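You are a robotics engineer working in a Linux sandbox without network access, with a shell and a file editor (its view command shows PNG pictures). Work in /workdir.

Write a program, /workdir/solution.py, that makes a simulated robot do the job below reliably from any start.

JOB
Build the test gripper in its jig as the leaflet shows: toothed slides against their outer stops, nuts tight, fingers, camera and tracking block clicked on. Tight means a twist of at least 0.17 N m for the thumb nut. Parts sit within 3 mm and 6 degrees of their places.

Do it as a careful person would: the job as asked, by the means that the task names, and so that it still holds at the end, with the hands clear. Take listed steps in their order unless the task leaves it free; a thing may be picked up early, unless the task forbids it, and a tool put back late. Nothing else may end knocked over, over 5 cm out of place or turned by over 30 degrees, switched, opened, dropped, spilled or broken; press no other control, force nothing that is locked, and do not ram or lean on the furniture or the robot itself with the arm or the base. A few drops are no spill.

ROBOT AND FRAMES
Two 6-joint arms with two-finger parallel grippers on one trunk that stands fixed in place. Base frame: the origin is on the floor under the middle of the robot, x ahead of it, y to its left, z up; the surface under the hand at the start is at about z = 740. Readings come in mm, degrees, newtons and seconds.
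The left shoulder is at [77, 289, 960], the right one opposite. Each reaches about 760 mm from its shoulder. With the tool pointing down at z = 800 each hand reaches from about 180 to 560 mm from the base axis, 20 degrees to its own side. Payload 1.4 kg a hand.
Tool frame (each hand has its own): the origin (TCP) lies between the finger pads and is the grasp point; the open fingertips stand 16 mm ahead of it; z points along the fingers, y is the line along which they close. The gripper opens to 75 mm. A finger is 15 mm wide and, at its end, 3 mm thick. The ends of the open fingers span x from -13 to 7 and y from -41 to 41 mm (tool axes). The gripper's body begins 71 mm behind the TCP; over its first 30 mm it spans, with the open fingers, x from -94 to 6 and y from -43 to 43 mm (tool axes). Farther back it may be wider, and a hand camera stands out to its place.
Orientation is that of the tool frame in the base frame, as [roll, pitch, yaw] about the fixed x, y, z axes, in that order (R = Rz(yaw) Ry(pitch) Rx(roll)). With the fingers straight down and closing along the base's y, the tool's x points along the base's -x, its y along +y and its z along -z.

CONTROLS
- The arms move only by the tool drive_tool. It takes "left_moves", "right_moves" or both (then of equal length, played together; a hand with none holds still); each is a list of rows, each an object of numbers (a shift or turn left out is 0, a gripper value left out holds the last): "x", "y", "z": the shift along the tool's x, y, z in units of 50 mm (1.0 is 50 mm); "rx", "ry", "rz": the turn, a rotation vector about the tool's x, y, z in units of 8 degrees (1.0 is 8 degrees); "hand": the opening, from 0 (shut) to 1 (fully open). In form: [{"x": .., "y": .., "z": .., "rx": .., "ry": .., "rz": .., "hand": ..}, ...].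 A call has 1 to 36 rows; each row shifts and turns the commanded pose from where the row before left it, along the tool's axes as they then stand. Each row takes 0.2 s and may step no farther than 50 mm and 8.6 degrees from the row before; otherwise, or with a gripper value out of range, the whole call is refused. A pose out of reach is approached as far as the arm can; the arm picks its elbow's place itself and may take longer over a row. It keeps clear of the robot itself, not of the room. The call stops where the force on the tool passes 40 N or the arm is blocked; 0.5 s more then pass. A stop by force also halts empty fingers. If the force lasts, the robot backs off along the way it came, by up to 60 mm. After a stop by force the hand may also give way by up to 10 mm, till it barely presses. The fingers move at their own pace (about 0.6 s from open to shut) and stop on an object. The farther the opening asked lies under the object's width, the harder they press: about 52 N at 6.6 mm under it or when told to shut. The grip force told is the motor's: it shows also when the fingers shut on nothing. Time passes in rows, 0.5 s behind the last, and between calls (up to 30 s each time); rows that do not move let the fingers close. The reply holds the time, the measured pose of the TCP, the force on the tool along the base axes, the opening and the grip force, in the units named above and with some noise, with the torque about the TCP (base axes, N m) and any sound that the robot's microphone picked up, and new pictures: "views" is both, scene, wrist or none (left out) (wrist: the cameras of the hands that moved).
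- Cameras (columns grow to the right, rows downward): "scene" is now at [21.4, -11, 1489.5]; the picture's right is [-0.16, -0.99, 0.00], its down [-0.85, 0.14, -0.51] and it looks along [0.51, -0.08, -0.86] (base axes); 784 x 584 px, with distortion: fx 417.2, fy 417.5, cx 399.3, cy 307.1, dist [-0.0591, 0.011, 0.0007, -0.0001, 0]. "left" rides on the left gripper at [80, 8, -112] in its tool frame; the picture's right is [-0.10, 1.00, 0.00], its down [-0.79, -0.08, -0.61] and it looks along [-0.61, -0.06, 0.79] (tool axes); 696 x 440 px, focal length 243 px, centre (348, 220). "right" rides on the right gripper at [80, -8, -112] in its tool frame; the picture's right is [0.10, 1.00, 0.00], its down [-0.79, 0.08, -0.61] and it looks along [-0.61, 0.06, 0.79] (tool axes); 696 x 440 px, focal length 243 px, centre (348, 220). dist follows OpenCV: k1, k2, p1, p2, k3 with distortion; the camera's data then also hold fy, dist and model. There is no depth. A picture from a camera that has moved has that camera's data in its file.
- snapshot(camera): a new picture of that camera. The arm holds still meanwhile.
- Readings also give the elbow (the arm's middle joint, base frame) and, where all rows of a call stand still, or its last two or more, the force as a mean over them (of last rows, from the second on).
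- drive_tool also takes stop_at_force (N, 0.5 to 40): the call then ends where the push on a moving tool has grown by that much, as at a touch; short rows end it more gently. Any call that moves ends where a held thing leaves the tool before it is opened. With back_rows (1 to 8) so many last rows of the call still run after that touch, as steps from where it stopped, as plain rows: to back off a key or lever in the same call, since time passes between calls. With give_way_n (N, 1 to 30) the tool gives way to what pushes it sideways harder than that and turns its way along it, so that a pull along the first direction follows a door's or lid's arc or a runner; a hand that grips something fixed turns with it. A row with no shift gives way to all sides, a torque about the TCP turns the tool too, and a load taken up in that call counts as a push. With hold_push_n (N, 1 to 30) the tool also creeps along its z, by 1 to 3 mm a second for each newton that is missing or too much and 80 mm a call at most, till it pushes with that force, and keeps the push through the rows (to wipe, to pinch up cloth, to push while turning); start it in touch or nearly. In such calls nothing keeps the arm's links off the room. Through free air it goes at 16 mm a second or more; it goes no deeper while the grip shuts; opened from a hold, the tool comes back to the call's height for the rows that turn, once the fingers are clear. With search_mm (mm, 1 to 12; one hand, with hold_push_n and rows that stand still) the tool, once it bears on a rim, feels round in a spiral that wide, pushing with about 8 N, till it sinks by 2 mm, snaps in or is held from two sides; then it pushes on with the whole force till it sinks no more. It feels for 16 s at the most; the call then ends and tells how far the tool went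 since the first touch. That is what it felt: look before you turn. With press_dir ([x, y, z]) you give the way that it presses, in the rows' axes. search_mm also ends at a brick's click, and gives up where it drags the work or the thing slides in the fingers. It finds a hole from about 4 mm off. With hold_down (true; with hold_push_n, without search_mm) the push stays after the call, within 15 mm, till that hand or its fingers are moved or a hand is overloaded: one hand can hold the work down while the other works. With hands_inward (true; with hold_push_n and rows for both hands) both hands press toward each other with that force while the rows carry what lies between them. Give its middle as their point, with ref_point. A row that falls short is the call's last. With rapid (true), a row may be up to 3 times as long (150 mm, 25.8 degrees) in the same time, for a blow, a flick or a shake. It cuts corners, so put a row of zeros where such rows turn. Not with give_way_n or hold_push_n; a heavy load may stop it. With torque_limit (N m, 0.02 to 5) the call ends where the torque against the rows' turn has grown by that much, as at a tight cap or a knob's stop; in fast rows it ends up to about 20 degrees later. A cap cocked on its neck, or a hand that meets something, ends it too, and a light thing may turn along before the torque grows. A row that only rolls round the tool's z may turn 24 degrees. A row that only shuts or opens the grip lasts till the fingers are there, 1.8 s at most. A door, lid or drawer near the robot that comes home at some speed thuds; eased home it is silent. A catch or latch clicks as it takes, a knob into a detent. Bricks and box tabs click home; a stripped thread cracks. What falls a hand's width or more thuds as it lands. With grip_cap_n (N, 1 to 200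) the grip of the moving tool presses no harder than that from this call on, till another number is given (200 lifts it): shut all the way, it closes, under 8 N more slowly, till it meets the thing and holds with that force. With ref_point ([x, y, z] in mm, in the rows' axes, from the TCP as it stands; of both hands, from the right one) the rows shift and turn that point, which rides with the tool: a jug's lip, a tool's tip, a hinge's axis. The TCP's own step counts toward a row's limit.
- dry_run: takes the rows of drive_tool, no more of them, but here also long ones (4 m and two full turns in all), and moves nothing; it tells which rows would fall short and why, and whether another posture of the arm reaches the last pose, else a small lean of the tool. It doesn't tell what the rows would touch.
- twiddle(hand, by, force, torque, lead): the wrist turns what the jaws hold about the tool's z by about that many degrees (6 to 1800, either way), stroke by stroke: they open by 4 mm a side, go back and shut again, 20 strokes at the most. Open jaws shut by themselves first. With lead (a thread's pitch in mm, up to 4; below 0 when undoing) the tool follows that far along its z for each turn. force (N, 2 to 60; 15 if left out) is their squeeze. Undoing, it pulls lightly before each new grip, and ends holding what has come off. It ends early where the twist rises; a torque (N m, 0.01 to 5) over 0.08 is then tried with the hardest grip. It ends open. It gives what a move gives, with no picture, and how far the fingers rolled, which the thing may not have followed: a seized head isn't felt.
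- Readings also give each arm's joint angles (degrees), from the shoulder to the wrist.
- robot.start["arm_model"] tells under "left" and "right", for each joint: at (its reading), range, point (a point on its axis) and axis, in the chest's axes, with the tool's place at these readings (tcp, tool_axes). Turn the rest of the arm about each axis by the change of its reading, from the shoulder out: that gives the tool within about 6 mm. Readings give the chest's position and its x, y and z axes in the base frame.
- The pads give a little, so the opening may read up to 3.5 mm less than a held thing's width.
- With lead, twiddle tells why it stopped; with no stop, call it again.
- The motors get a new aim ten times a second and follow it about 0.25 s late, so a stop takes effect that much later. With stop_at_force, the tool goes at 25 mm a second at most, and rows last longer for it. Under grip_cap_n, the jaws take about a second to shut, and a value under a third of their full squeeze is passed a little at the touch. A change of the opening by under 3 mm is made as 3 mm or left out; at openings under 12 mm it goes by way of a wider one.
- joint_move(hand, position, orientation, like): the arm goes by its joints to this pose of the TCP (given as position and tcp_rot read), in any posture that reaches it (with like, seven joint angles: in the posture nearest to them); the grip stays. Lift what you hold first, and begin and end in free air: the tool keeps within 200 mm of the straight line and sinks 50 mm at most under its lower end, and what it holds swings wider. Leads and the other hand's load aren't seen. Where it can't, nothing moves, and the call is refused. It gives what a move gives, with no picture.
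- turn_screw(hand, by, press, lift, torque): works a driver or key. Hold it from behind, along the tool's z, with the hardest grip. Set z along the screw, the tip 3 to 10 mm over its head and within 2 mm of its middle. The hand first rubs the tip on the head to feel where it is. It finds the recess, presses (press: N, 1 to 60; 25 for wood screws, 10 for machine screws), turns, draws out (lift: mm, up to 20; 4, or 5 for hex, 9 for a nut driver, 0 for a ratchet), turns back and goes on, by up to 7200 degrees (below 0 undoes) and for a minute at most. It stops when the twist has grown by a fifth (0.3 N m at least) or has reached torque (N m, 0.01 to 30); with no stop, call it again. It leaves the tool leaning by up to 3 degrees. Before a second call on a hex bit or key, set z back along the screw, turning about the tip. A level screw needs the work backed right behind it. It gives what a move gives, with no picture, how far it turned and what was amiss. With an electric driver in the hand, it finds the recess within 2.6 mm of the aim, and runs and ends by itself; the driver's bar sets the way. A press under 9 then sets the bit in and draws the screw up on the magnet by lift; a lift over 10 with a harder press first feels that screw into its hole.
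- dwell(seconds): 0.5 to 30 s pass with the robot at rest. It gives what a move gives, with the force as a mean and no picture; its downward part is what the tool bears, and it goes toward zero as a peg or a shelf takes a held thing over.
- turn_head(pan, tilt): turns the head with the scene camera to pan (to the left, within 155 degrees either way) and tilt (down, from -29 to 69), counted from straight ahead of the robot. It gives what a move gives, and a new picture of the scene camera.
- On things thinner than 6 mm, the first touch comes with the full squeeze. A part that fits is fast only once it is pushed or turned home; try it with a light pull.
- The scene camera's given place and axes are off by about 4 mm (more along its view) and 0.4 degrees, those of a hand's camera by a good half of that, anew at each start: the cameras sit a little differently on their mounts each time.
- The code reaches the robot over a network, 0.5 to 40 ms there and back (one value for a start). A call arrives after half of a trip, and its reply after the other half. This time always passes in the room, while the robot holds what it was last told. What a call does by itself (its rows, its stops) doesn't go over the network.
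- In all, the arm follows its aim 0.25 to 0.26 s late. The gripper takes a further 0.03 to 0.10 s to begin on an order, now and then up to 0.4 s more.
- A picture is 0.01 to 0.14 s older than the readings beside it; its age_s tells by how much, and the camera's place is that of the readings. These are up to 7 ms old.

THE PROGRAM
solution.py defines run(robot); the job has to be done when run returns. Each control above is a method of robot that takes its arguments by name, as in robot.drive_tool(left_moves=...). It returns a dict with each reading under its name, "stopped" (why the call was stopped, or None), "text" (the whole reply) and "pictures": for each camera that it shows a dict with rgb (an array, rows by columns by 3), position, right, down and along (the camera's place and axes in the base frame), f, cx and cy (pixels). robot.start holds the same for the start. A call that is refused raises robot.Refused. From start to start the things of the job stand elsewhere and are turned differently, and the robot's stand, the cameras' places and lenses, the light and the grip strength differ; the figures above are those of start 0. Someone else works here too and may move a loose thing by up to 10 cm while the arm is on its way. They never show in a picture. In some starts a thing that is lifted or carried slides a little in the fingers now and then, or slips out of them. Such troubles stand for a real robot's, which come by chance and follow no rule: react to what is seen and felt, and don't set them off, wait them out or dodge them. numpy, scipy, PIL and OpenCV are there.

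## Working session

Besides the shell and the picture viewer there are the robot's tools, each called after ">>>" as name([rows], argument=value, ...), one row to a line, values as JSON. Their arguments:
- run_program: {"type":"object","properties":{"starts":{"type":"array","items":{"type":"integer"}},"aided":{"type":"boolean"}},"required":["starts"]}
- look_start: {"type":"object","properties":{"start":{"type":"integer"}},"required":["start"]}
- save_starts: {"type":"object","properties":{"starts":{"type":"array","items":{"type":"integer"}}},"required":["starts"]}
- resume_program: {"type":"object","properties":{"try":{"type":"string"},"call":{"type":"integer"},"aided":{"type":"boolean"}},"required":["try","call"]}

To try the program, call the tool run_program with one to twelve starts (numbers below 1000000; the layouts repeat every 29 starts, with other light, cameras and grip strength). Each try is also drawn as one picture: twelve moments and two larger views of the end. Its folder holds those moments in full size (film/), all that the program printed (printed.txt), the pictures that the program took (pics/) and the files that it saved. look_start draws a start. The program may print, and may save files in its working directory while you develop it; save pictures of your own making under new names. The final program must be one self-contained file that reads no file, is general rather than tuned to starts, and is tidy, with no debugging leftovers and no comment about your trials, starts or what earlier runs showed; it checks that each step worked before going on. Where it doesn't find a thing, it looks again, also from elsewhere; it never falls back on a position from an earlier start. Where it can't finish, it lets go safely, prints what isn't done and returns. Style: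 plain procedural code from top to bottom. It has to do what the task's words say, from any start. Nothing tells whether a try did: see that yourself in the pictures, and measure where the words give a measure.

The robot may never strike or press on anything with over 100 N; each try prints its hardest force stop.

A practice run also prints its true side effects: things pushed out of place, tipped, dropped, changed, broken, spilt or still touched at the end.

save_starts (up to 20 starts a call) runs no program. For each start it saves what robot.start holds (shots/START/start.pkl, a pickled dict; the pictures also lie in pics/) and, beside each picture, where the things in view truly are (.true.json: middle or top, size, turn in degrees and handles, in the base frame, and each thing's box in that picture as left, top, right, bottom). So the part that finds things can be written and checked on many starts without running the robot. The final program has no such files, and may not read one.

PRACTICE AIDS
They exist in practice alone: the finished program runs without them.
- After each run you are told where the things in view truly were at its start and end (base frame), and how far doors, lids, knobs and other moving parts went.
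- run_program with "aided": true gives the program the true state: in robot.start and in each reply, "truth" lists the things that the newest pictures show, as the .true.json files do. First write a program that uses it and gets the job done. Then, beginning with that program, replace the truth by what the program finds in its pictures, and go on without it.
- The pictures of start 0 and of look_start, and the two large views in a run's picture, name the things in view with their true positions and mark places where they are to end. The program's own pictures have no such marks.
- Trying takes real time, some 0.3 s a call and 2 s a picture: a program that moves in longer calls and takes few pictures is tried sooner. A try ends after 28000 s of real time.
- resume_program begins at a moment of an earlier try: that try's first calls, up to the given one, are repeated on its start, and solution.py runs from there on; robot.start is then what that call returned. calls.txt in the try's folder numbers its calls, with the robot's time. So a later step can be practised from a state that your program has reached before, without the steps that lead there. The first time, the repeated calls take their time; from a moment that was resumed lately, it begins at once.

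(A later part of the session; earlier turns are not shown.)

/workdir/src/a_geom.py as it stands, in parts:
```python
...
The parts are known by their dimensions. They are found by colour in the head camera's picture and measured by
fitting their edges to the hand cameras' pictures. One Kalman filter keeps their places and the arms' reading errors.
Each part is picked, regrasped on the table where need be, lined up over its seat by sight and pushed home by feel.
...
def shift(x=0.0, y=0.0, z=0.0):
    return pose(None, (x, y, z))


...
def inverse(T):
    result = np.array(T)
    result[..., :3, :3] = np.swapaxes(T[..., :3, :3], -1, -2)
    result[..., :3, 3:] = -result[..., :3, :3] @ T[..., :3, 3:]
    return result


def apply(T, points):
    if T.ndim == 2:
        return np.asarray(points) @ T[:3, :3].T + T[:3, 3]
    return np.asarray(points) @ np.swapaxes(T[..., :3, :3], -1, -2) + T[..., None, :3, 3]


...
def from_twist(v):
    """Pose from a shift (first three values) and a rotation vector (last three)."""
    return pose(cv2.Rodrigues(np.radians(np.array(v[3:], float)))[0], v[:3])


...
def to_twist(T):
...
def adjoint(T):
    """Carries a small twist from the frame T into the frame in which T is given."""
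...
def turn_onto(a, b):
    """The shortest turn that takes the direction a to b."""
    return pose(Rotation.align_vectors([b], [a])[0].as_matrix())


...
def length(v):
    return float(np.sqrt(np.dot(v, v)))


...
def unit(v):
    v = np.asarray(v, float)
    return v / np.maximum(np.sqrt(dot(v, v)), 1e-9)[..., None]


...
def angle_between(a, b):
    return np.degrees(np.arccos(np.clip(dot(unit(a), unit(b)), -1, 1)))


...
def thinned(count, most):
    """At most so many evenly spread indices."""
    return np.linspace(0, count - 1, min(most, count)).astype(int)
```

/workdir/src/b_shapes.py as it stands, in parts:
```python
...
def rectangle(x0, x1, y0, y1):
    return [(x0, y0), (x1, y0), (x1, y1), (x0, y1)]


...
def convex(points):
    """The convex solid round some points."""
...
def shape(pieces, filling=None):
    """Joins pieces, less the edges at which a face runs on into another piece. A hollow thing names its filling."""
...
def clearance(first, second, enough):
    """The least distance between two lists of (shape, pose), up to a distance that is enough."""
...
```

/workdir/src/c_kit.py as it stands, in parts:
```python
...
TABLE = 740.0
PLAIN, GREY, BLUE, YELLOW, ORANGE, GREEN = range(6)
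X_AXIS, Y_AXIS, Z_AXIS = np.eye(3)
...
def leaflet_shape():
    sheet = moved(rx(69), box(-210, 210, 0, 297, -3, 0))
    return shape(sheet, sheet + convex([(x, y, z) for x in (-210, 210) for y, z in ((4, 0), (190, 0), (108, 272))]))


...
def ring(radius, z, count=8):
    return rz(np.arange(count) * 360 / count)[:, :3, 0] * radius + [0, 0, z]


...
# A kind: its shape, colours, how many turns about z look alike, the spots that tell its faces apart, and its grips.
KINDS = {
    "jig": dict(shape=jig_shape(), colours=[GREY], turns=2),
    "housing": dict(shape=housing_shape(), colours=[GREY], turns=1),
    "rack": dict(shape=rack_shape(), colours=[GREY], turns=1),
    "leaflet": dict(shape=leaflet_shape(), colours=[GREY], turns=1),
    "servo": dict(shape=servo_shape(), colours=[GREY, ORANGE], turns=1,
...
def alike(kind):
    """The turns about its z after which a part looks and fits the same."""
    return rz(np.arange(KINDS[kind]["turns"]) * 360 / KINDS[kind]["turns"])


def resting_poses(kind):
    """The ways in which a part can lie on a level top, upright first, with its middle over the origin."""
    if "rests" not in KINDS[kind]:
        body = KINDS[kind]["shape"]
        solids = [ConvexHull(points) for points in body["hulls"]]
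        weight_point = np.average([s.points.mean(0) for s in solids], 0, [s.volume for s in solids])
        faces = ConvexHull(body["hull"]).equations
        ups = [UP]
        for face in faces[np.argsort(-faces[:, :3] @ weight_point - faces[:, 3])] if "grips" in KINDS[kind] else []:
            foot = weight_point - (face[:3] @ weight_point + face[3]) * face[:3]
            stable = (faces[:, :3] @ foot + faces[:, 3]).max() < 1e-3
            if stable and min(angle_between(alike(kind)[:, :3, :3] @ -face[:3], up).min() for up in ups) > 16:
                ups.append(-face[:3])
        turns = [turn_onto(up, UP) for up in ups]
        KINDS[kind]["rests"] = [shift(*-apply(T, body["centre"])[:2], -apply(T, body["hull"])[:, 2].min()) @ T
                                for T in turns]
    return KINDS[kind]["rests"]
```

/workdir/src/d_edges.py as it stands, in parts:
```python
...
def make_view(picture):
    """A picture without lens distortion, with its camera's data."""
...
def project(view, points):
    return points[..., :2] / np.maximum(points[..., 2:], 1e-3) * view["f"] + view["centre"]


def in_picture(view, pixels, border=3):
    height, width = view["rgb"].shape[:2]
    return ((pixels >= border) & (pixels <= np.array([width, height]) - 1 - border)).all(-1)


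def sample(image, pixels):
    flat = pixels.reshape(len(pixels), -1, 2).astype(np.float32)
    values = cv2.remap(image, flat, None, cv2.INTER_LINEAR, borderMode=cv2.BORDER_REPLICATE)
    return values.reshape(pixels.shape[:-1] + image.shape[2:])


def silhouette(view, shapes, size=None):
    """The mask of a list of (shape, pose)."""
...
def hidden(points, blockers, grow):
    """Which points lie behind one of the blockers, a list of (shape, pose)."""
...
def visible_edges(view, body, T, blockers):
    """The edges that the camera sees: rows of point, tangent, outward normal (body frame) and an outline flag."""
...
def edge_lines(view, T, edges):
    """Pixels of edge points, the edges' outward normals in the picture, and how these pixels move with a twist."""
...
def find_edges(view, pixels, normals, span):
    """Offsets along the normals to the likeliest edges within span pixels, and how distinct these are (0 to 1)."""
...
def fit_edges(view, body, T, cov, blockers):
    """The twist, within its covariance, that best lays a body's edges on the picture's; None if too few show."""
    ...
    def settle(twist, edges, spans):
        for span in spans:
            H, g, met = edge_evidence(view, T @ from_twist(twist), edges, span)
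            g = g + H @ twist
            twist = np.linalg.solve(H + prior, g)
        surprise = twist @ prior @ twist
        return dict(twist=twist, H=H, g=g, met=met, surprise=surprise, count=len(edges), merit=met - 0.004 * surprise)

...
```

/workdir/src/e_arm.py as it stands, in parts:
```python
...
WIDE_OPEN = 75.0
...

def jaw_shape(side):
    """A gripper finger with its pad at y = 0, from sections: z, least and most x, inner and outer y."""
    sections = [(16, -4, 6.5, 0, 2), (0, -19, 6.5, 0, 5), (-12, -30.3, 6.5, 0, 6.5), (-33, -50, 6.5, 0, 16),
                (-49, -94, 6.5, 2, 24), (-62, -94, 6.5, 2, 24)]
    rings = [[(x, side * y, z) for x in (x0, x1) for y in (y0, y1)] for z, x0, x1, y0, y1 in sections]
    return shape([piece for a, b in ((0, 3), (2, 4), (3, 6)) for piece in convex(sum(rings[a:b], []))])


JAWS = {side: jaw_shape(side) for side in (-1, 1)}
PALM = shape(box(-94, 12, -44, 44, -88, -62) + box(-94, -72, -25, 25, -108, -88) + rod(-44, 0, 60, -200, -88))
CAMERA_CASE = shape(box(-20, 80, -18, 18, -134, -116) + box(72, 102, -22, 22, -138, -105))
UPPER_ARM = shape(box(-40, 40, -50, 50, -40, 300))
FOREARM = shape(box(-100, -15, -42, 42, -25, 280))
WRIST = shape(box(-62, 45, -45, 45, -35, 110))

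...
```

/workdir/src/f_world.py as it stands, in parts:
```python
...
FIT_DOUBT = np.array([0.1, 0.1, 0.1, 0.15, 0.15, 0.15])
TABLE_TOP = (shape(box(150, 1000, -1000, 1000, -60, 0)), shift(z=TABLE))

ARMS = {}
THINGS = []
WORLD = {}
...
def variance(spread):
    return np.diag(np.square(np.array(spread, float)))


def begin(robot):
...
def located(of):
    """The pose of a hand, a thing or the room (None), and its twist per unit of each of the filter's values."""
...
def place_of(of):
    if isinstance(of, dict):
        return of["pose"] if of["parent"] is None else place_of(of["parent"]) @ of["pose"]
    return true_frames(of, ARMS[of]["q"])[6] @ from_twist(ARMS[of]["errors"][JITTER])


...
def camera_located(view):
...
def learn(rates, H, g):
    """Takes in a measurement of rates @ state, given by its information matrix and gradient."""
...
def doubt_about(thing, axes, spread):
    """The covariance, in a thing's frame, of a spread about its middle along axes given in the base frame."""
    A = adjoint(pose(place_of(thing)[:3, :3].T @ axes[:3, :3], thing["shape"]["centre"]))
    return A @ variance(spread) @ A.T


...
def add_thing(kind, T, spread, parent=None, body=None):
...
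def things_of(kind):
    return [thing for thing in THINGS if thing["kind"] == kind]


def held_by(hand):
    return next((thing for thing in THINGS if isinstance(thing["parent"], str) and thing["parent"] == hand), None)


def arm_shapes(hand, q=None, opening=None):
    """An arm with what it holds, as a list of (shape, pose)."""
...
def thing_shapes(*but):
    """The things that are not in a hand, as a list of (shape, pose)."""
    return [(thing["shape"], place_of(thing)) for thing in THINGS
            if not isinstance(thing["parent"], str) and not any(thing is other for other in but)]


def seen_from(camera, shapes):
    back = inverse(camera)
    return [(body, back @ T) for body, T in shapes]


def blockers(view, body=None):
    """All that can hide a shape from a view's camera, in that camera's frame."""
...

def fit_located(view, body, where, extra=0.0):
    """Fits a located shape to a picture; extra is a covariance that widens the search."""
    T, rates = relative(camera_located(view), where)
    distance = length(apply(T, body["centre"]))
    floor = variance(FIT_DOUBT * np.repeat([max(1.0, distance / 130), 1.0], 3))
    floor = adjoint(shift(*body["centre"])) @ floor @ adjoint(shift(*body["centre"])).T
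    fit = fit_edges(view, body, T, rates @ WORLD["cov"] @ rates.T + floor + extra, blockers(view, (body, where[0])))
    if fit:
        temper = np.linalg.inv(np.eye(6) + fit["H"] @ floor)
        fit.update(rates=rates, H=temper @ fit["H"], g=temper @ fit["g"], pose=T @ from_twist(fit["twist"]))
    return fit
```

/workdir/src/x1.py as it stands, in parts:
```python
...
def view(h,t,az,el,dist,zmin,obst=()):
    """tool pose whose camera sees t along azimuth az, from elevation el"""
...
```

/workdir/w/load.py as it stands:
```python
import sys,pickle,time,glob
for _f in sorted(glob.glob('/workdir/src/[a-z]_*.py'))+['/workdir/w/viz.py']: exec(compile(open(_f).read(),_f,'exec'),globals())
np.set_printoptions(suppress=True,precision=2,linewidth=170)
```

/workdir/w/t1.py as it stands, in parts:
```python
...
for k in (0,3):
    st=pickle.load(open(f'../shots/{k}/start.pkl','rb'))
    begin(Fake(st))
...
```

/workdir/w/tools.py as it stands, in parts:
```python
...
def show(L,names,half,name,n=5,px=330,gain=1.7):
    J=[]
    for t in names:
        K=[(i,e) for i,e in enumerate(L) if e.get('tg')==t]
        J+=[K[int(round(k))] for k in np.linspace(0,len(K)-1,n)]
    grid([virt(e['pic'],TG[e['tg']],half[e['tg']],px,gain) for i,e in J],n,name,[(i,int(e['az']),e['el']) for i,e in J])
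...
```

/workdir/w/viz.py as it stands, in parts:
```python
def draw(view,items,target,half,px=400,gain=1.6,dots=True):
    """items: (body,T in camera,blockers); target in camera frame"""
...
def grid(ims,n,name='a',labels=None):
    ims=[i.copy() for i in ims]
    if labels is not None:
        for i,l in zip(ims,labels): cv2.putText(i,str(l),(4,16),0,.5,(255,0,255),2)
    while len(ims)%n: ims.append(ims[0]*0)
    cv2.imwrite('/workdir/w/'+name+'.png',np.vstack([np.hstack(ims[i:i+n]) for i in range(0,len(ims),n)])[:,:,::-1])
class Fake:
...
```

View /workdir/w/a.png

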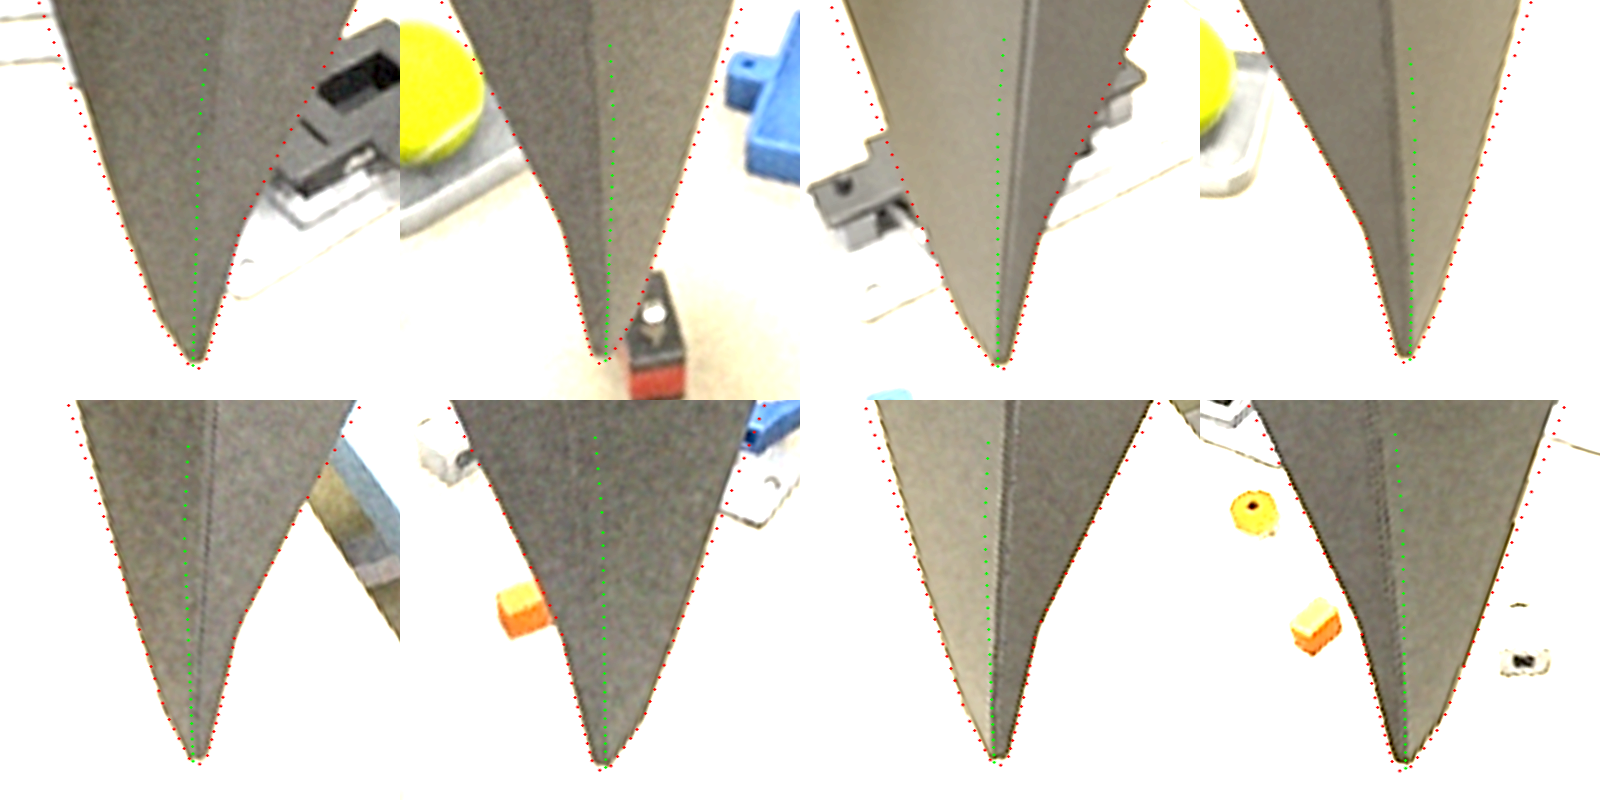

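```bash
cd /workdir/w && cat > t2.py <<'E'
from load import *
def build(P,w=75):
    z0,xa,xb,t0,xc,t1,z2,xd,t2,xe,t3,sl,xf,y0=P
    yi=lambda z:y0+sl*(z0-z)/60; xo=lambda z:xb+xf*(z0-z)/60
    sec=[(z0,xa,xo(z0),yi(z0),t0),(3,xc,xo(3),yi(3),t1),(z2,xd,xo(z2),yi(z2),t2),(-49,xe,xo(-49),yi(-49),t3)]
    pcs=[]
    for s in(-1,1):
        rings=[[(x,s*(y+w/2),z) for x in(x0,x1) for y in(ya,yb)] for z,x0,x1,ya,yb in sec]
        pcs+=convex(sum(rings[:3],[]))+convex(sum(rings[2:],[]))
    b=shape(pcs); e=b['edges']; b['edges']=e[(e[:,2]>-46)&(e[:,0]>-55)&(np.abs(e[:,2]-z2)>.01)]; return b
P=np.array([15.3,-4,6.5,2,-16,4.4,-12,-30,6.5,-64,23.5,2.5,0,0.])
D=[]
for h in HANDS:
  for k in range(29):
    st=pickle.load(open(f'../shots/{k}/start.pkl','rb'))
    D.append(dict(v=make_view(st['pictures'][h]),h=h))
def cost(P):
    b=build(P); c=0
    for d in D[::4]:
        e=visible_edges(d['v'],b,d['T'],[]); e=e[e[:,9]>0]
        px,n,_=edge_lines(d['v'],d['T'],e); o,dis=find_edges(d['v'],px,n,2.5)
        c+=np.mean(dis*(1/(1+(o/.6)**2)))
    return -c/len(D[::4])
for it in range(4):
    b=build(P)
    for h in HANDS:
        A=adjoint(CAMERA_MOUNT[h]); T=inverse(CAMERA_MOUNT[h]); DD=[d for d in D if d['h']==h]
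        for d in DD:
            f=fit_edges(d['v'],b,T,A@variance([2,2,2,.3,.3,.3])@A.T,[]); d['x']=f['twist']; d['met']=f['met']; d['v']['fields']={}
        print(h,np.mean([d['x'] for d in DD],0),np.std([d['x'] for d in DD],0),np.mean([d['met'] for d in DD]))
    m=np.mean([d['x'] for d in D],0)*[1,0,1,0,1,0]
    for d in D: d['T']=inverse(CAMERA_MOUNT[d['h']])@from_twist(d['x']-m)
    c=cost(P)
    for st in(.8,.4,.2,.1):
      for i in range(len(P)):
        if i in(2,12,13): continue
        for s in(st,-st):
            for _ in range(5):
                Q=P.copy(); Q[i]+=s; c2=cost(Q)
                if c2<c-1e-4: P,c=Q,c2
                else: break
    print(c,P)
ims=[]
for d in D[1:3]+D[30:32]:
    for s in(-1,1): ims.append(draw(d['v'],[(build(P),d['T'],[])],apply(d['T'],[0,s*42,-12]),26,400,2.5))
grid(ims,4)
E
time python3 t2.py
```

```text
left [ 0.18  0.3  -1.11  0.    0.04  0.05] [1.61 1.51 1.66 0.1  0.06 0.08] 0.6121811114427074
right [ 0.5  -0.37 -1.09 -0.    0.07 -0.06] [1.66 1.47 2.36 0.06 0.07 0.1 ] 0.6252551204865197
-0.7522406547082975 [ 14.8  -7.    6.5   2.5 -16.    4.8  -9.6 -28.1   6.6 -61.2  22.9   2.5   0.    0. ]
left [-0.16  0.3  -0.34 -0.   -0.08  0.03] [1.65 1.52 1.88 0.12 0.06 0.08] 0.7526361031216076
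right [ 0.17 -0.38 -0.33  0.   -0.05 -0.03] [1.68 1.5  2.55 0.09 0.09 0.1 ] 0.7830736286484218
-0.8062639053789654 [ 14.8  -5.    6.5   2.5 -17.8   4.8  -9.8 -28.1   6.6 -61.2  22.9   2.5   0.    0. ]
left [-0.18  0.3  -0.27 -0.   -0.09  0.03] [1.65 1.53 1.88 0.12 0.06 0.08] 0.758359110192188
right [ 0.16 -0.37 -0.25 -0.   -0.05 -0.04] [1.68 1.5  2.58 0.09 0.09 0.1 ] 0.7893118486828062
-0.8084160271271196 [ 14.9  -5.    6.5   2.5 -17.8   4.8  -9.8 -28.1   6.6 -61.2  22.9   2.5   0.    0. ]
left [-0.18  0.3  -0.32 -0.   -0.1   0.03] [1.65 1.53 1.89 0.12 0.06 0.08] 0.7578732335271376
right [ 0.16 -0.37 -0.3  -0.   -0.07 -0.03] [1.69 1.5  2.59 0.09 0.09 0.1 ] 0.7886480597452775
-0.8086212989910027 [ 14.9  -5.    6.5   2.5 -17.8   4.8  -9.8 -28.1   6.6 -61.2  22.9   2.5   0.    0. ]
real	0m19.155s
user	0m18.292s
sys	0m1.198s
```

View /workdir/w/a.png

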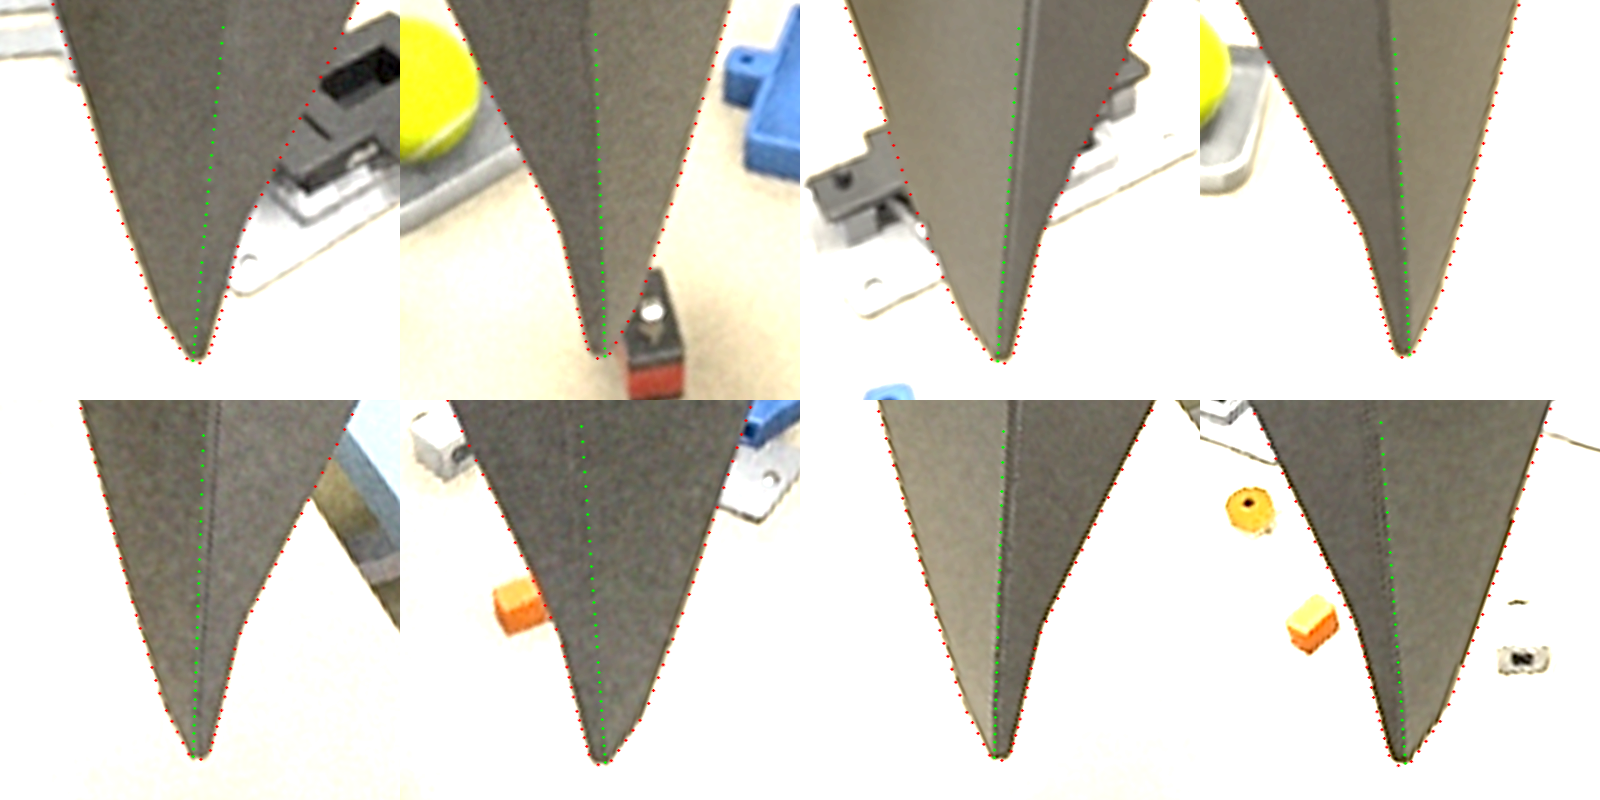

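```bash
cd /workdir/w && python3 - <<'E'
s=open('/workdir/src/e_arm.py').read()
a=s.index('def jaw_shape'); b=s.index('PALM =')
s=s[:a]+'''def jaw_pieces(side, opening):
    """A gripper finger's end, middle and root, from sections: z, least and most x, inner and outer y."""
    sections = [(16, -5.6, 5.9, 0, 2.4), (3, -17.8, 6.5, 0.5, 4.8), (-9.8, -28.1, 6.5, 1, 6.6),
                (-36, -50.2, 6.5, 2.1, 17.5), (-49, -94, 6.5, 2.7, 23), (-62, -94, 6.5, 2.7, 24)]
    rings = [[(x, side * (y + opening / 2), z) for x in (x0, x1) for y in (y0, y1)] for z, x0, x1, y0, y1 in sections]
    return [piece for a, b in ((0, 3), (2, 4), (3, 6)) for piece in convex(sum(rings[a:b], []))]


JAWS = {side: shape(jaw_pieces(side, 0)) for side in (-1, 1)}
OPEN_JAWS = shape(jaw_pieces(-1, WIDE_OPEN)[:2] + jaw_pieces(1, WIDE_OPEN)[:2])
OPEN_JAWS["edges"] = OPEN_JAWS["edges"][(np.abs(OPEN_JAWS["edges"][:, 5]) > 0.1) | (OPEN_JAWS["edges"][:, 2] > 15)]
'''+s[b:]
s=s.replace("PALM = shape(box(-94, 12, -44, 44, -88, -62)","PALM = shape(box(-94, 10, -44, 44, -92, -62)")
s=s.replace("CAMERA_CASE = shape(box(-20, 80, -18, 18, -134, -116) + box(72, 102, -22, 22, -138, -105))","CAMERA_CASE = shape(box(-20, 80, -18, 18, -138, -116) + box(70, 102, -22, 22, -140, -102))")
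s=s.replace("FOREARM = shape(box(-100, -15, -42, 42, -25, 280))","FOREARM = shape(box(-95, -25, -38, 38, -25, 280))")
s=s.replace("WRIST = shape(box(-62, 45, -45, 45, -35, 110))","WRIST = shape(box(-62, 40, -42, 42, -35, 110))")
open('/workdir/src/e_arm.py','w').write(s)
E
cat > t3.py <<'E'
from load import *
ims=[]
for k in range(12):
    d=pickle.load(open(f'../runs/010_start{k}/scene.pkl','rb')); v=make_view(d['pic']); T=v['told']
    K=np.array([[v['f'],0,v['centre'][0]],[0,v['f'],v['centre'][1]],[0,0,1]]); s=3
    H=K@T[:3,:3].T@np.c_[[0,-s,0],[-s,0,0],np.array([1050,780,740])-T[:3,3]]
    im=cv2.warpPerspective(v['rgb'],H,(520,320),flags=cv2.INTER_LINEAR|cv2.WARP_INVERSE_MAP)
    cv2.rectangle(im,((780-600)//3,(1050-790)//3),((780+600)//3,(1050-235)//3),(255,0,0),1)
    ims.append(im)
grid(ims,3)
E
python3 t3.py
```

```text
(no output)
```

View /workdir/w/a.png

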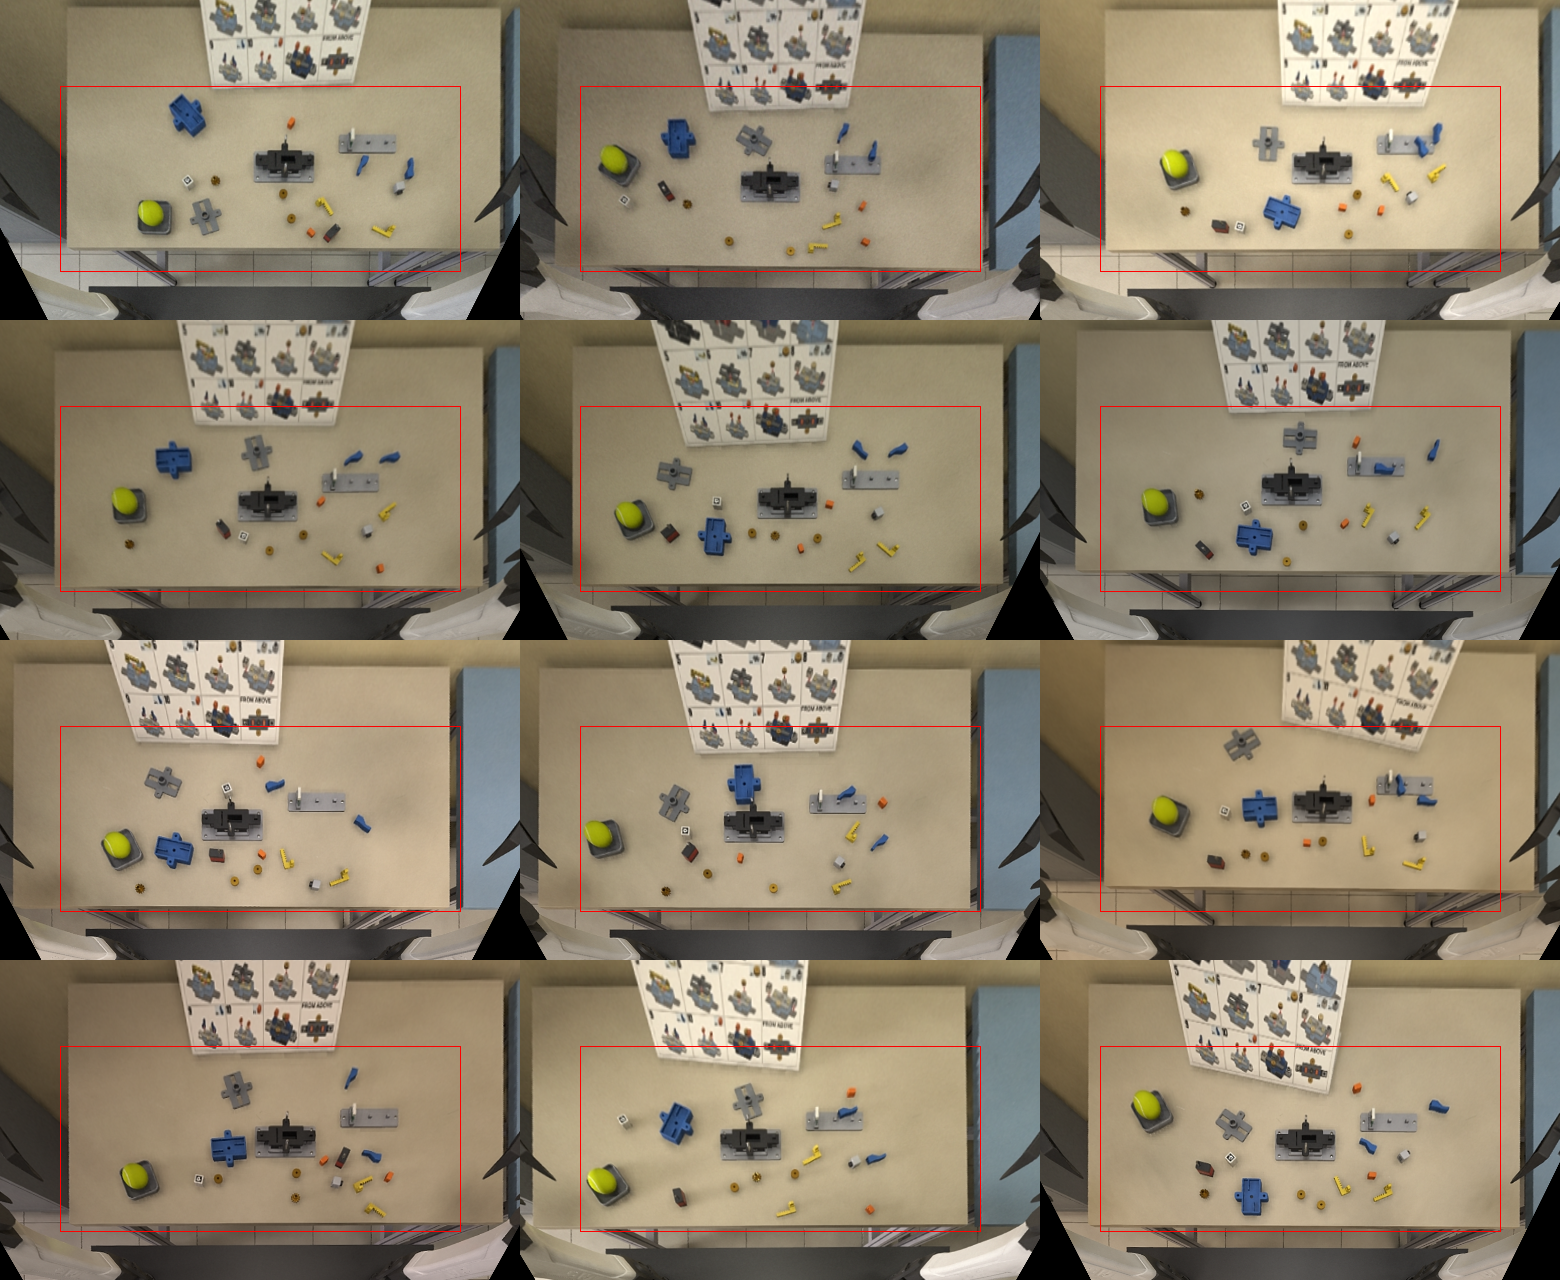

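```bash
cd /workdir/w && cat > t4.py <<'E'
from load import *
import json,collections
S=collections.defaultdict(list)
for k in range(29):
  st=pickle.load(open(f'../shots/{k}/start.pkl','rb')); begin(Fake(st))
  for c in('scene','left','right'):
    v=make_view(st['pictures'][c]); v['camera']=c; C=camera_located(v)[0]
    reg=silhouette(v,seen_from(C,[(shape(box(320,700,-500,500,-1,0)),shift(z=740))]))&~silhouette(v,blockers(v))
    L=np.log(cv2.GaussianBlur(v['rgb'].astype(np.float32),(0,0),.9)+4)
    m=np.median(L[reg>0],0); L-=m
    F=np.dstack([L[...,0]-L[...,1],L[...,2]-L[...,1],L.mean(2)])
    S['table '+('s' if c=='scene' else 'w')].append(np.r_[np.percentile(F[reg>0],[16,84],axis=0).ravel(),m[0]-m[1],m[2]-m[1],np.exp(m[1])])
    if c!='scene': continue
    arms=silhouette(v,blockers(v))
    for t in json.load(open(f'../shots/{k}/pics/000_scene.true.json'))['things']:
        p=project(v,apply(inverse(C),np.array(t['centre'])))
        x,y=p.round().astype(int)
        if not in_picture(v,p,6) or arms[y-4:y+5,x-4:x+5].any(): continue
        W=F[y-2:y+3,x-2:x+3].reshape(-1,3); d=np.hypot(W[:,0],W[:,1]); S[t['name']].append(W[np.argsort(d)[16]])
for n,x in S.items():
    x=np.array(x); print(f'{n:18s}',len(x),'min',x.min(0),'med',np.median(x,0),'max',x.max(0))
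E
python3 t4.py
```

```text
table s            29 min [ -0.05  -0.03  -0.49   0.     0.01   0.04   0.04  -0.24 132.17] med [ -0.02  -0.01  -0.31   0.01   0.03   0.06   0.08  -0.19 151.78] max [ -0.01  -0.    -0.13   0.02   0.09   0.14   0.13  -0.15 199.47]
servo motor        20 min [-0.09  0.1  -1.42] med [-0.05  0.15 -0.98] max [ 0.2   0.19 -0.38]
toothed slide      53 min [-0.01 -0.83 -0.68] med [ 0.05 -0.43 -0.23] max [0.09 0.02 0.02]
rubber fingertip   56 min [ 0.18 -0.73 -1.18] med [ 0.57 -0.61 -0.49] max [ 0.62 -0.09 -0.23]
thumb nut          58 min [ 0.15 -1.28 -1.39] med [ 0.22 -0.92 -0.77] max [ 0.27 -0.5  -0.22]
gripper finger     51 min [-0.52  0.12 -1.24] med [-0.44  0.59 -0.6 ] max [-0.05  0.63 -0.28]
wrist camera       27 min [-0.08  0.07 -1.22] med [-0.06  0.16  0.06] max [-0.02  0.2   0.13]
tennis ball        7 min [-0.13 -2.48 -1.03] med [-0.13 -2.13 -0.67] max [-0.11 -1.99 -0.55]
table w            58 min [ -0.05  -0.04  -0.58   0.     0.01   0.03  -0.08  -0.26 125.86] med [ -0.01  -0.01  -0.35   0.01   0.03   0.06   0.07  -0.18 152.49] max [ -0.    -0.01  -0.15   0.02   0.1    0.14   0.16  -0.12 205.47]
driver card        23 min [-0.11  0.05 -0.75] med [-0.06  0.12 -0.19] max [-0.05  0.21  0.26]
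brass pinion       23 min [ 0.19 -1.25 -1.73] med [ 0.27 -0.94 -1.11] max [ 0.34 -0.57 -0.71]
slotted cover      14 min [-0.1   0.15 -0.78] med [-0.08  0.18 -0.65] max [-0.07  0.2  -0.36]
gripper housing    17 min [-0.09  0.12 -2.58] med [-0.06  0.16 -1.79] max [ 0.09  0.19 -1.1 ]
guide deck         19 min [-0.56  0.59 -1.72] med [-0.5   0.63 -0.65] max [-0.41  0.7  -0.5 ]
tracking block     19 min [-0.07 -0.02 -0.46] med [-0.03  0.09 -0.15] max [0.01 0.13 0.18]
```

```bash
cd /workdir && cat > src/g_find.py <<'E'
# ---------------------------------------------------------------------------
# Finding things: what differs from the table's colour is matched against the parts' shapes
# ---------------------------------------------------------------------------

LYING = [2.5, 2.5, 0.3, 0.4, 0.4, 7]  # how well a thing is placed by its outline alone, and what the table leaves open
PROPPED = [3, 3, 4, 7, 7, 7]


def on_level(view, pixels, z):
    """Where the sight lines through pixels meet a level."""
    camera = camera_located(view)[0]
    flat = (np.asarray(pixels, float) - view["centre"]) / view["f"]
    rays = np.concatenate([flat, np.ones(flat.shape[:-1] + (1,))], -1) @ camera[:3, :3].T
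    return camera[:3, 3] + rays * (z - camera[2, 3]) / np.minimum(rays[..., 2:], -0.05)


def mask_of(view, shapes, grow=0):
    mask = silhouette(view, seen_from(camera_located(view)[0], shapes))
    kernel = cv2.getStructuringElement(cv2.MORPH_ELLIPSE, (2 * abs(grow) + 1,) * 2)
    return (cv2.dilate if grow > 0 else cv2.erode)(mask, kernel) > 0


def colours(view):
    """Each pixel's colour as against the table round it; HIDDEN where an arm may be."""
    if "colours" not in view:
        logs = np.log(cv2.GaussianBlur(view["rgb"].astype(np.float32), (0, 0), 0.9) + 4)
        tints = np.dstack([logs[..., 0] - logs[..., 1], logs[..., 2] - logs[..., 1], logs.mean(2)])
        arms = [pair for hand in HANDS for pair in arm_shapes(hand)[bool(held_by(hand)):]
                if hand != view["camera"] or pair[0] is not CAMERA_CASE]
        covered = mask_of(view, arms, 3)
        view["table"] = mask_of(view, [(thing["shape"], thing["pose"]) for thing in things_of("table")], -3)
        bare = view["table"] & ~covered & ~mask_of(view, fixed_shapes())
        tints -= np.median(tints[bare] if bare.sum() > 500 else tints[~covered], axis=0)
        bare = (bare & (np.hypot(tints[..., 0], tints[..., 1]) < 0.06) & (tints[..., 2] > -0.9)).astype(np.float32)
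        tints -= cv2.blur(tints * bare[..., None], (81, 81)) / (cv2.blur(bare, (81, 81))[..., None] + 0.02)
        red, blue, light = np.moveaxis(tints, 2, 0)
        view["colours"] = np.select(
            [covered, red > np.where(blue < -0.2, 0.36, 0.2), blue < -0.2, (red < -0.24) & (blue > 0.33), red < -0.24,
             (blue > 0.085) | (light < -1.0) | (light > 0.25)], [HIDDEN, ORANGE, YELLOW, BLUE, GREEN, GREY], PLAIN)
    return view["colours"]


def fixed_shapes():
    return [(thing["shape"], place_of(thing)) for thing in THINGS if thing["kind"] in ("jig", "housing", "leaflet")]


def unexplained(view):
    """The colours of a picture, with all that known things account for marked as HIDDEN."""
    labels = colours(view).copy()
    for thing in THINGS:
        if thing["kind"] != "table":
            own = np.isin(labels, [GREY] + KINDS[thing["kind"]]["colours"])
            labels[own & mask_of(view, [(thing["shape"], place_of(thing))], 3)] = HIDDEN
    return labels


def strays(view):
    """The patches on the table that no known thing accounts for, largest first."""
    labels = unexplained(view)
    odd = (labels != PLAIN) & (labels != HIDDEN) & view["table"]
    odd = cv2.morphologyEx(odd.astype(np.uint8), cv2.MORPH_OPEN, np.ones((3, 3), np.uint8))
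    count, parts, _, middles = cv2.connectedComponentsWithStats(cv2.dilate(odd, np.ones((3, 3), np.uint8)))
    eye, patches = camera_located(view)[0], []
    for i in range(1, count):
        pixels = np.argwhere((parts == i) & (odd > 0))
        place = on_level(view, middles[i], TABLE + 10)
        depth = (place - eye[:3, 3]) @ eye[:3, 2]
        area = len(pixels) * (depth / view["f"]) ** 2 * depth / length(place - eye[:3, 3])
        if area > 110:
            shares = np.bincount(labels[tuple(pixels.T)], minlength=HIDDEN) / len(pixels)
            patches.append(dict(place=place, area=area, pixels=pixels[:, ::-1], colours=np.flatnonzero(shares > 0.2)))
    return sorted(patches, key=lambda patch: -patch["area"])


def colour_fill(view, kind, T):
    """The share of a thing's unhidden outline that has its colours, and the share that is unhidden."""
    body = KINDS[kind]["shape"]
    seen = inverse(camera_located(view)[0]) @ T
    pixels = np.argwhere(silhouette(view, [(body, seen)]))
    if len(pixels) < 8:
        return 0.0, 0.0
    pixels = pixels[thinned(len(pixels), 300)]
    rays = unit(np.c_[(pixels[:, ::-1] - view["centre"]) / view["f"], np.ones(len(pixels))])
    labels = colours(view)[tuple(pixels.T)]
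    front = rays * (length(apply(seen, body["centre"])) - 0.3 * body["reach"])
    shown = (labels != HIDDEN) & ~hidden(front, blockers(view, (body, T)), 0.0)
    inside = in_picture(view, project(view, apply(seen, body["hull"]))).mean()
    return np.isin(labels[shown], KINDS[kind]["colours"]).sum() / max(shown.sum(), 1), shown.mean() * inside


def tone_error(view, kind, T):
    """How badly the light and dark spots of a part fit the picture, from 0 to 1; the pose is in the camera's frame."""
    marks = KINDS[kind].get("tones", np.zeros((0, 7)))
    points, normals = apply(T, marks[:, :3]), marks[:, 3:6] @ T[:3, :3].T
    shown = (dot(normals, unit(points)) < -0.3) & in_picture(view, project(view, points))
    shown &= ~hidden(points + 0.7 * normals, blockers(view) + [(KINDS[kind]["shape"], T)], -0.2)
    tone, normals = marks[shown, 6], normals[shown]
    if not tone.any():
        return 0.15
    light = sample(view["smooth"], project(view, points[shown])).mean(-1)
    weights = np.exp(6 * normals @ normals.T) * tone
    return np.abs(np.clip((light * weights.sum(1) / (weights @ light) - 0.45) / 0.4, 0, 1) - tone).mean()


def outline_matches(view, labels, kind, place, turns, span):
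    """Slides a kind's outline over the picture within span of a place, at each turn: a list of (score, pose)."""
    body, back = KINDS[kind]["shape"], inverse(camera_located(view)[0])
    seen = apply(back, place)
    per_mm = view["f"] / seen[2] * length(seen) / seen[2]
    zoom = min(1.0, 28 / (body["reach"] * per_mm))
    half, slack = int(1.15 * body["reach"] * per_mm * zoom) + 3, int(span * per_mm * zoom) + 1
    worth = np.select([np.isin(labels, KINDS[kind]["colours"]), labels == PLAIN], [1, -1], 0).astype(np.float32)
    pixel = project(view, seen)
    window = cv2.warpAffine(cv2.blur(worth, (round(1 / zoom),) * 2), np.c_[zoom * np.eye(2), half + slack - zoom * pixel],
                            (2 * (half + slack) + 1,) * 2)
    matches = []
    for turn in turns:
        T = shift(*place[:2], TABLE) @ turn
        middle = apply(T, body["centre"])
        small = dict(f=view["f"] * zoom, centre=half + zoom * (view["centre"] - project(view, apply(back, middle))))
        outline = silhouette(small, [(body, back @ T)], (2 * half + 1,) * 2).astype(np.float32)
        _, score, _, at = cv2.minMaxLoc(cv2.matchTemplate(window, outline, cv2.TM_CCORR))
        matches.append((score / zoom ** 2, T, middle, pixel + (np.array(at) - slack) / zoom))
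    matches.sort(key=lambda match: -match[0])
    return [(score, shift(*on_level(view, at, middle[2]) - middle) @ T) for score, T, middle, at in matches[:40]]


def fit_guess(view, kind, T, spread):
    """Fits a part that is not yet known to a picture, from a guess of its pose; None if it does not show."""
    guess = dict(shape=KINDS[kind]["shape"], pose=T, parent=None)
    fit = fit_located(view, guess["shape"], (T, located(None)[1]), doubt_about(guess, np.eye(4), spread), False)
    if fit:
        fit.update(kind=kind, place=camera_located(view)[0] @ fit["pose"])
    return fit


def overlap(view, labels, patch, kind, T):
    """How well a part's outline and a patch cover each other, from 0 to 1."""
    outline = mask_of(view, [(KINDS[kind]["shape"], T)])
    own = np.isin(labels, KINDS[kind]["colours"])
    left_out = (own & ~outline)[patch["pixels"][:, 1], patch["pixels"][:, 0]].sum()
    return (own & outline).sum() / max(1, ((own | (labels == PLAIN)) & outline).sum() + left_out)


def recognise(view, patch):
    """The part, with its pose, that best explains a patch; None if none does."""
    labels, guesses = unexplained(view), []
    for kind, data in KINDS.items():
        if "grips" in data and set(data["colours"]) & set(patch["colours"]) and patch["area"] < 9 * data["shape"]["reach"] ** 2:
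            for rest in resting_poses(kind):
                sweep = 360 / data["turns"] if abs(rest[2, 2]) > 0.99 else 360
                turns = rz(np.arange(0, sweep, 10.0)) @ rest
                found = outline_matches(view, labels, kind, patch["place"], turns, 8 + 0.3 * np.sqrt(patch["area"]))
                while found and sum(guess[3] is rest for guess in guesses) < 4:
                    guesses.append((found[0][0], kind, found[0][1], rest))
                    found = [match for match in found if gap(match[1], guesses[-1][2])[1] > 25]
    best = max([guess[0] for guess in guesses], default=0)
    fits = []
    for score, kind, T, _ in guesses:
        if score > 0.8 * best > 0:
            beside = clearance([(KINDS[kind]["shape"], T)], thing_shapes(*things_of("table")), 5) < 3
            fit = fit_guess(view, kind, T, PROPPED if beside else LYING)
            if fit:
                fit.update(spread=PROPPED if beside else LYING, guess=T, overlap=overlap(view, labels, patch, kind, fit["place"]))
                fit["merit"] += fit["overlap"] - tone_error(view, kind, fit["pose"])
                fits.append(fit)
    fits.sort(key=lambda fit: -fit["merit"])
    return fits


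E
python3 - <<'E'
s=open('/workdir/src/c_kit.py').read()
s=s.replace("PLAIN, GREY, BLUE, YELLOW, ORANGE, GREEN = range(6)","PLAIN, GREY, BLUE, YELLOW, ORANGE, GREEN, HIDDEN = range(7)")
s=s.replace('''KINDS = {
''','''KINDS = {
    "table": dict(shape=shape(box(-360, 360, -650, 650, -25, 0)), colours=[PLAIN], turns=2),
''')
s=s.replace('''"leaflet": dict(shape=leaflet_shape(), colours=[GREY], turns=1)''','''"leaflet": dict(shape=leaflet_shape(), colours=[GREY, BLUE, ORANGE, GREEN], turns=1)''')
a=s.index('def resting_poses')
s=s[:a]+'''def resting_poses(kind):
    """The ways in which a part can lie firmly on a level top, upright first, with its middle over the origin."""
    if "rests" not in KINDS[kind]:
        body = KINDS[kind]["shape"]
        solids = [ConvexHull(points) for points in body["hulls"]]
        points = body["hull"] - np.average([s.points.mean(0) for s in solids], 0, [s.volume for s in solids])
        faces = ConvexHull(points).equations
        ups = [UP]
        for up in -faces[np.argsort(-faces[:, 3]), :3] if "grips" in KINDS[kind] else []:
            heights = -(apply(turn_onto(up, UP), points) @ np.vstack([UP, unit(ring(0.1, 1))]).T).min(0)
            if heights.argmin() == 0 and angle_between(alike(kind)[:, None, :3, :3] @ up, np.array(ups)).min() > 16:
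                ups.append(up)
        turns = [turn_onto(up, UP) for up in ups]
        KINDS[kind]["rests"] = [shift(*-apply(T, body["centre"])[:2], -apply(T, body["hull"])[:, 2].min()) @ T
                                for T in turns]
    return KINDS[kind]["rests"]


'''
open('/workdir/src/c_kit.py','w').write(s)
s=open('/workdir/src/f_world.py').read()
s=s.replace("TABLE_TOP = (shape(box(150, 1000, -1000, 1000, -60, 0)), shift(z=TABLE))\n","")
s=s.replace('''def fit_located(view, body, where, extra=0.0):
    """Fits a located shape to a picture; extra is a covariance that widens the search."""''','''def fit_located(view, body, where, extra=0.0, known=True):
    """Fits a located shape to a picture; extra is a covariance that widens the search."""''')
s=s.replace('''    fit = fit_edges(view, body, T, rates @ WORLD["cov"] @ rates.T + floor + extra, blockers(view, (body, where[0])))''','''    fit = fit_edges(view, body, T, rates @ WORLD["cov"] @ rates.T + floor + extra, blockers(view, (body, where[0])))''')
open('/workdir/src/f_world.py','w').write(s)
E
cd w && cat > t5.py <<'E'
from load import *
for k in KINDS:
    if 'grips' in KINDS[k]: print(k,[tuple(T[2,:3].round(2)+0) for T in resting_poses(k)].__repr__().replace('np.float64',''))
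PAL=np.array([[235,225,200],[110,110,110],[0,60,255],[230,220,0],[255,90,0],[0,200,0],[0,0,0]],'uint8')
ims=[]
for k in range(12):
    d=pickle.load(open(f'../runs/010_start{k}/scene.pkl','rb')); begin(Fake(d['read'])); v=make_view(d['pic']); v['camera']='scene'
    t=add_thing('table',shift(630,0,740),[25,60,.01,.01,.01,.7])
    f=fit_located(v,t['shape'],located(t)); learn(f['rates'],f['H'],f['g']); print(k,to_twist(t['pose']),f['met'],f['surprise'])
    ims.append((PAL[colours(v)]*np.where(v['table'],1,.7)[...,None]).astype('uint8')[60:440,80:700])
grid(ims[:9],3)
E
python3 t5.py
```

```text
servo [((0.0), (0.0), (1.0)), ((0.0), (1.0), (0.0)), ((0.0), (-1.0), (0.0)), ((1.0), (0.0), (0.0)), ((-1.0), (0.0), (0.0)), ((-0.54), (0.0), (-0.84)), ((-0.41), (0.41), (-0.82)), ((-0.41), (-0.41), (-0.82))]
card [((0.0), (0.0), (1.0)), ((-0.99), (0.0), (0.12)), ((0.0), (0.0), (-1.0))]
deck [((0.0), (0.0), (1.0)), ((0.0), (0.0), (-1.0)), ((-0.45), (-0.89), (0.0)), ((-0.45), (0.89), (0.0)), ((0.0), (1.0), (0.0)), ((1.0), (0.0), (0.0))]
pinion [((0.0), (0.0), (1.0)), ((0.61), (0.61), (-0.51)), ((0.22), (-0.84), (-0.5)), ((-0.84), (0.22), (-0.5)), ((0.0), (0.0), (-1.0)), ((-0.97), (0.26), (0.0)), ((-0.26), (0.97), (0.0))]
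slide [((0.0), (0.0), (1.0)), ((0.0), (0.7), (-0.71)), ((0.0), (1.0), (0.0)), ((0.38), (-0.93), (0.0)), ((0.36), (0.0), (-0.93)), ((-0.99), (0.0), (-0.15))]
cover [((0.0), (0.0), (1.0)), ((0.0), (0.0), (-1.0)), ((0.45), (0.89), (0.0)), ((0.45), (-0.89), (0.0))]
nut [((0.0), (0.0), (1.0)), ((0.0), (0.0), (-1.0)), ((-0.55), (0.55), (0.63)), ((0.71), (-0.71), (0.0))]
block [((0.0), (0.0), (1.0)), ((0.0), (0.0), (-1.0)), ((-1.0), (0.0), (0.0)), ((0.0), (1.0), (0.0)), ((0.0), (-1.0), (0.0)), ((1.0), (0.0), (0.0))]
camera [((0.0), (0.0), (1.0)), ((0.0), (1.0), (0.0)), ((0.71), (-0.71), (0.0)), ((0.0), (0.0), (-1.0)), ((0.43), (0.43), (-0.79))]
finger [((0.0), (0.0), (1.0)), ((0.0), (1.0), (0.0)), ((0.0), (-1.0), (0.0)), ((0.99), (0.0), (0.12)), ((-0.94), (0.0), (-0.35))]
tip [((0.0), (0.0), (1.0)), ((1.0), (0.0), (0.0)), ((0.0), (0.0), (-1.0)), ((0.0), (-1.0), (0.0))]
0 [665.94 -69.24 740.     0.     0.    -0.08] 0.6665117450318119 3.534564149928532
1 [619.92  27.66 740.     0.     0.    -0.34] 0.6715739842861912 4.643962922652751
2 [662.76 -63.14 740.    -0.     0.     0.12] 0.6982705459986818 2.9369890158917507
3 [623.8  -28.67 740.     0.    -0.     0.12] 0.5627883299953353 1.8088517142721061
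4 [630.42 -29.16 740.     0.     0.     0.13] 0.5854622732088779 1.213821433870679
5 [657.55  28.48 740.    -0.     0.    -0.29] 0.6680311794354921 2.1366508821733468
6 [614.26  79.74 740.     0.     0.    -0.1 ] 0.6927888736765612 3.784631949377526
7 [610.4   78.03 740.    -0.    -0.    -0.17] 0.730612054207119 2.56593732979322
8 [665.91 -70.46 740.     0.    -0.    -0.24] 0.6977718130427054 6.6942547228635965
9 [630.41 -76.47 740.     0.     0.     0.17] 0.5975099921428997 2.068713904889053
10 [618.2   84.59 740.     0.     0.     0.3 ] 0.746518559532336 3.927604827636754
11 [614.84 -18.36 740.     0.    -0.    -0.14] 0.7273311178107554 1.4689176681676328
```

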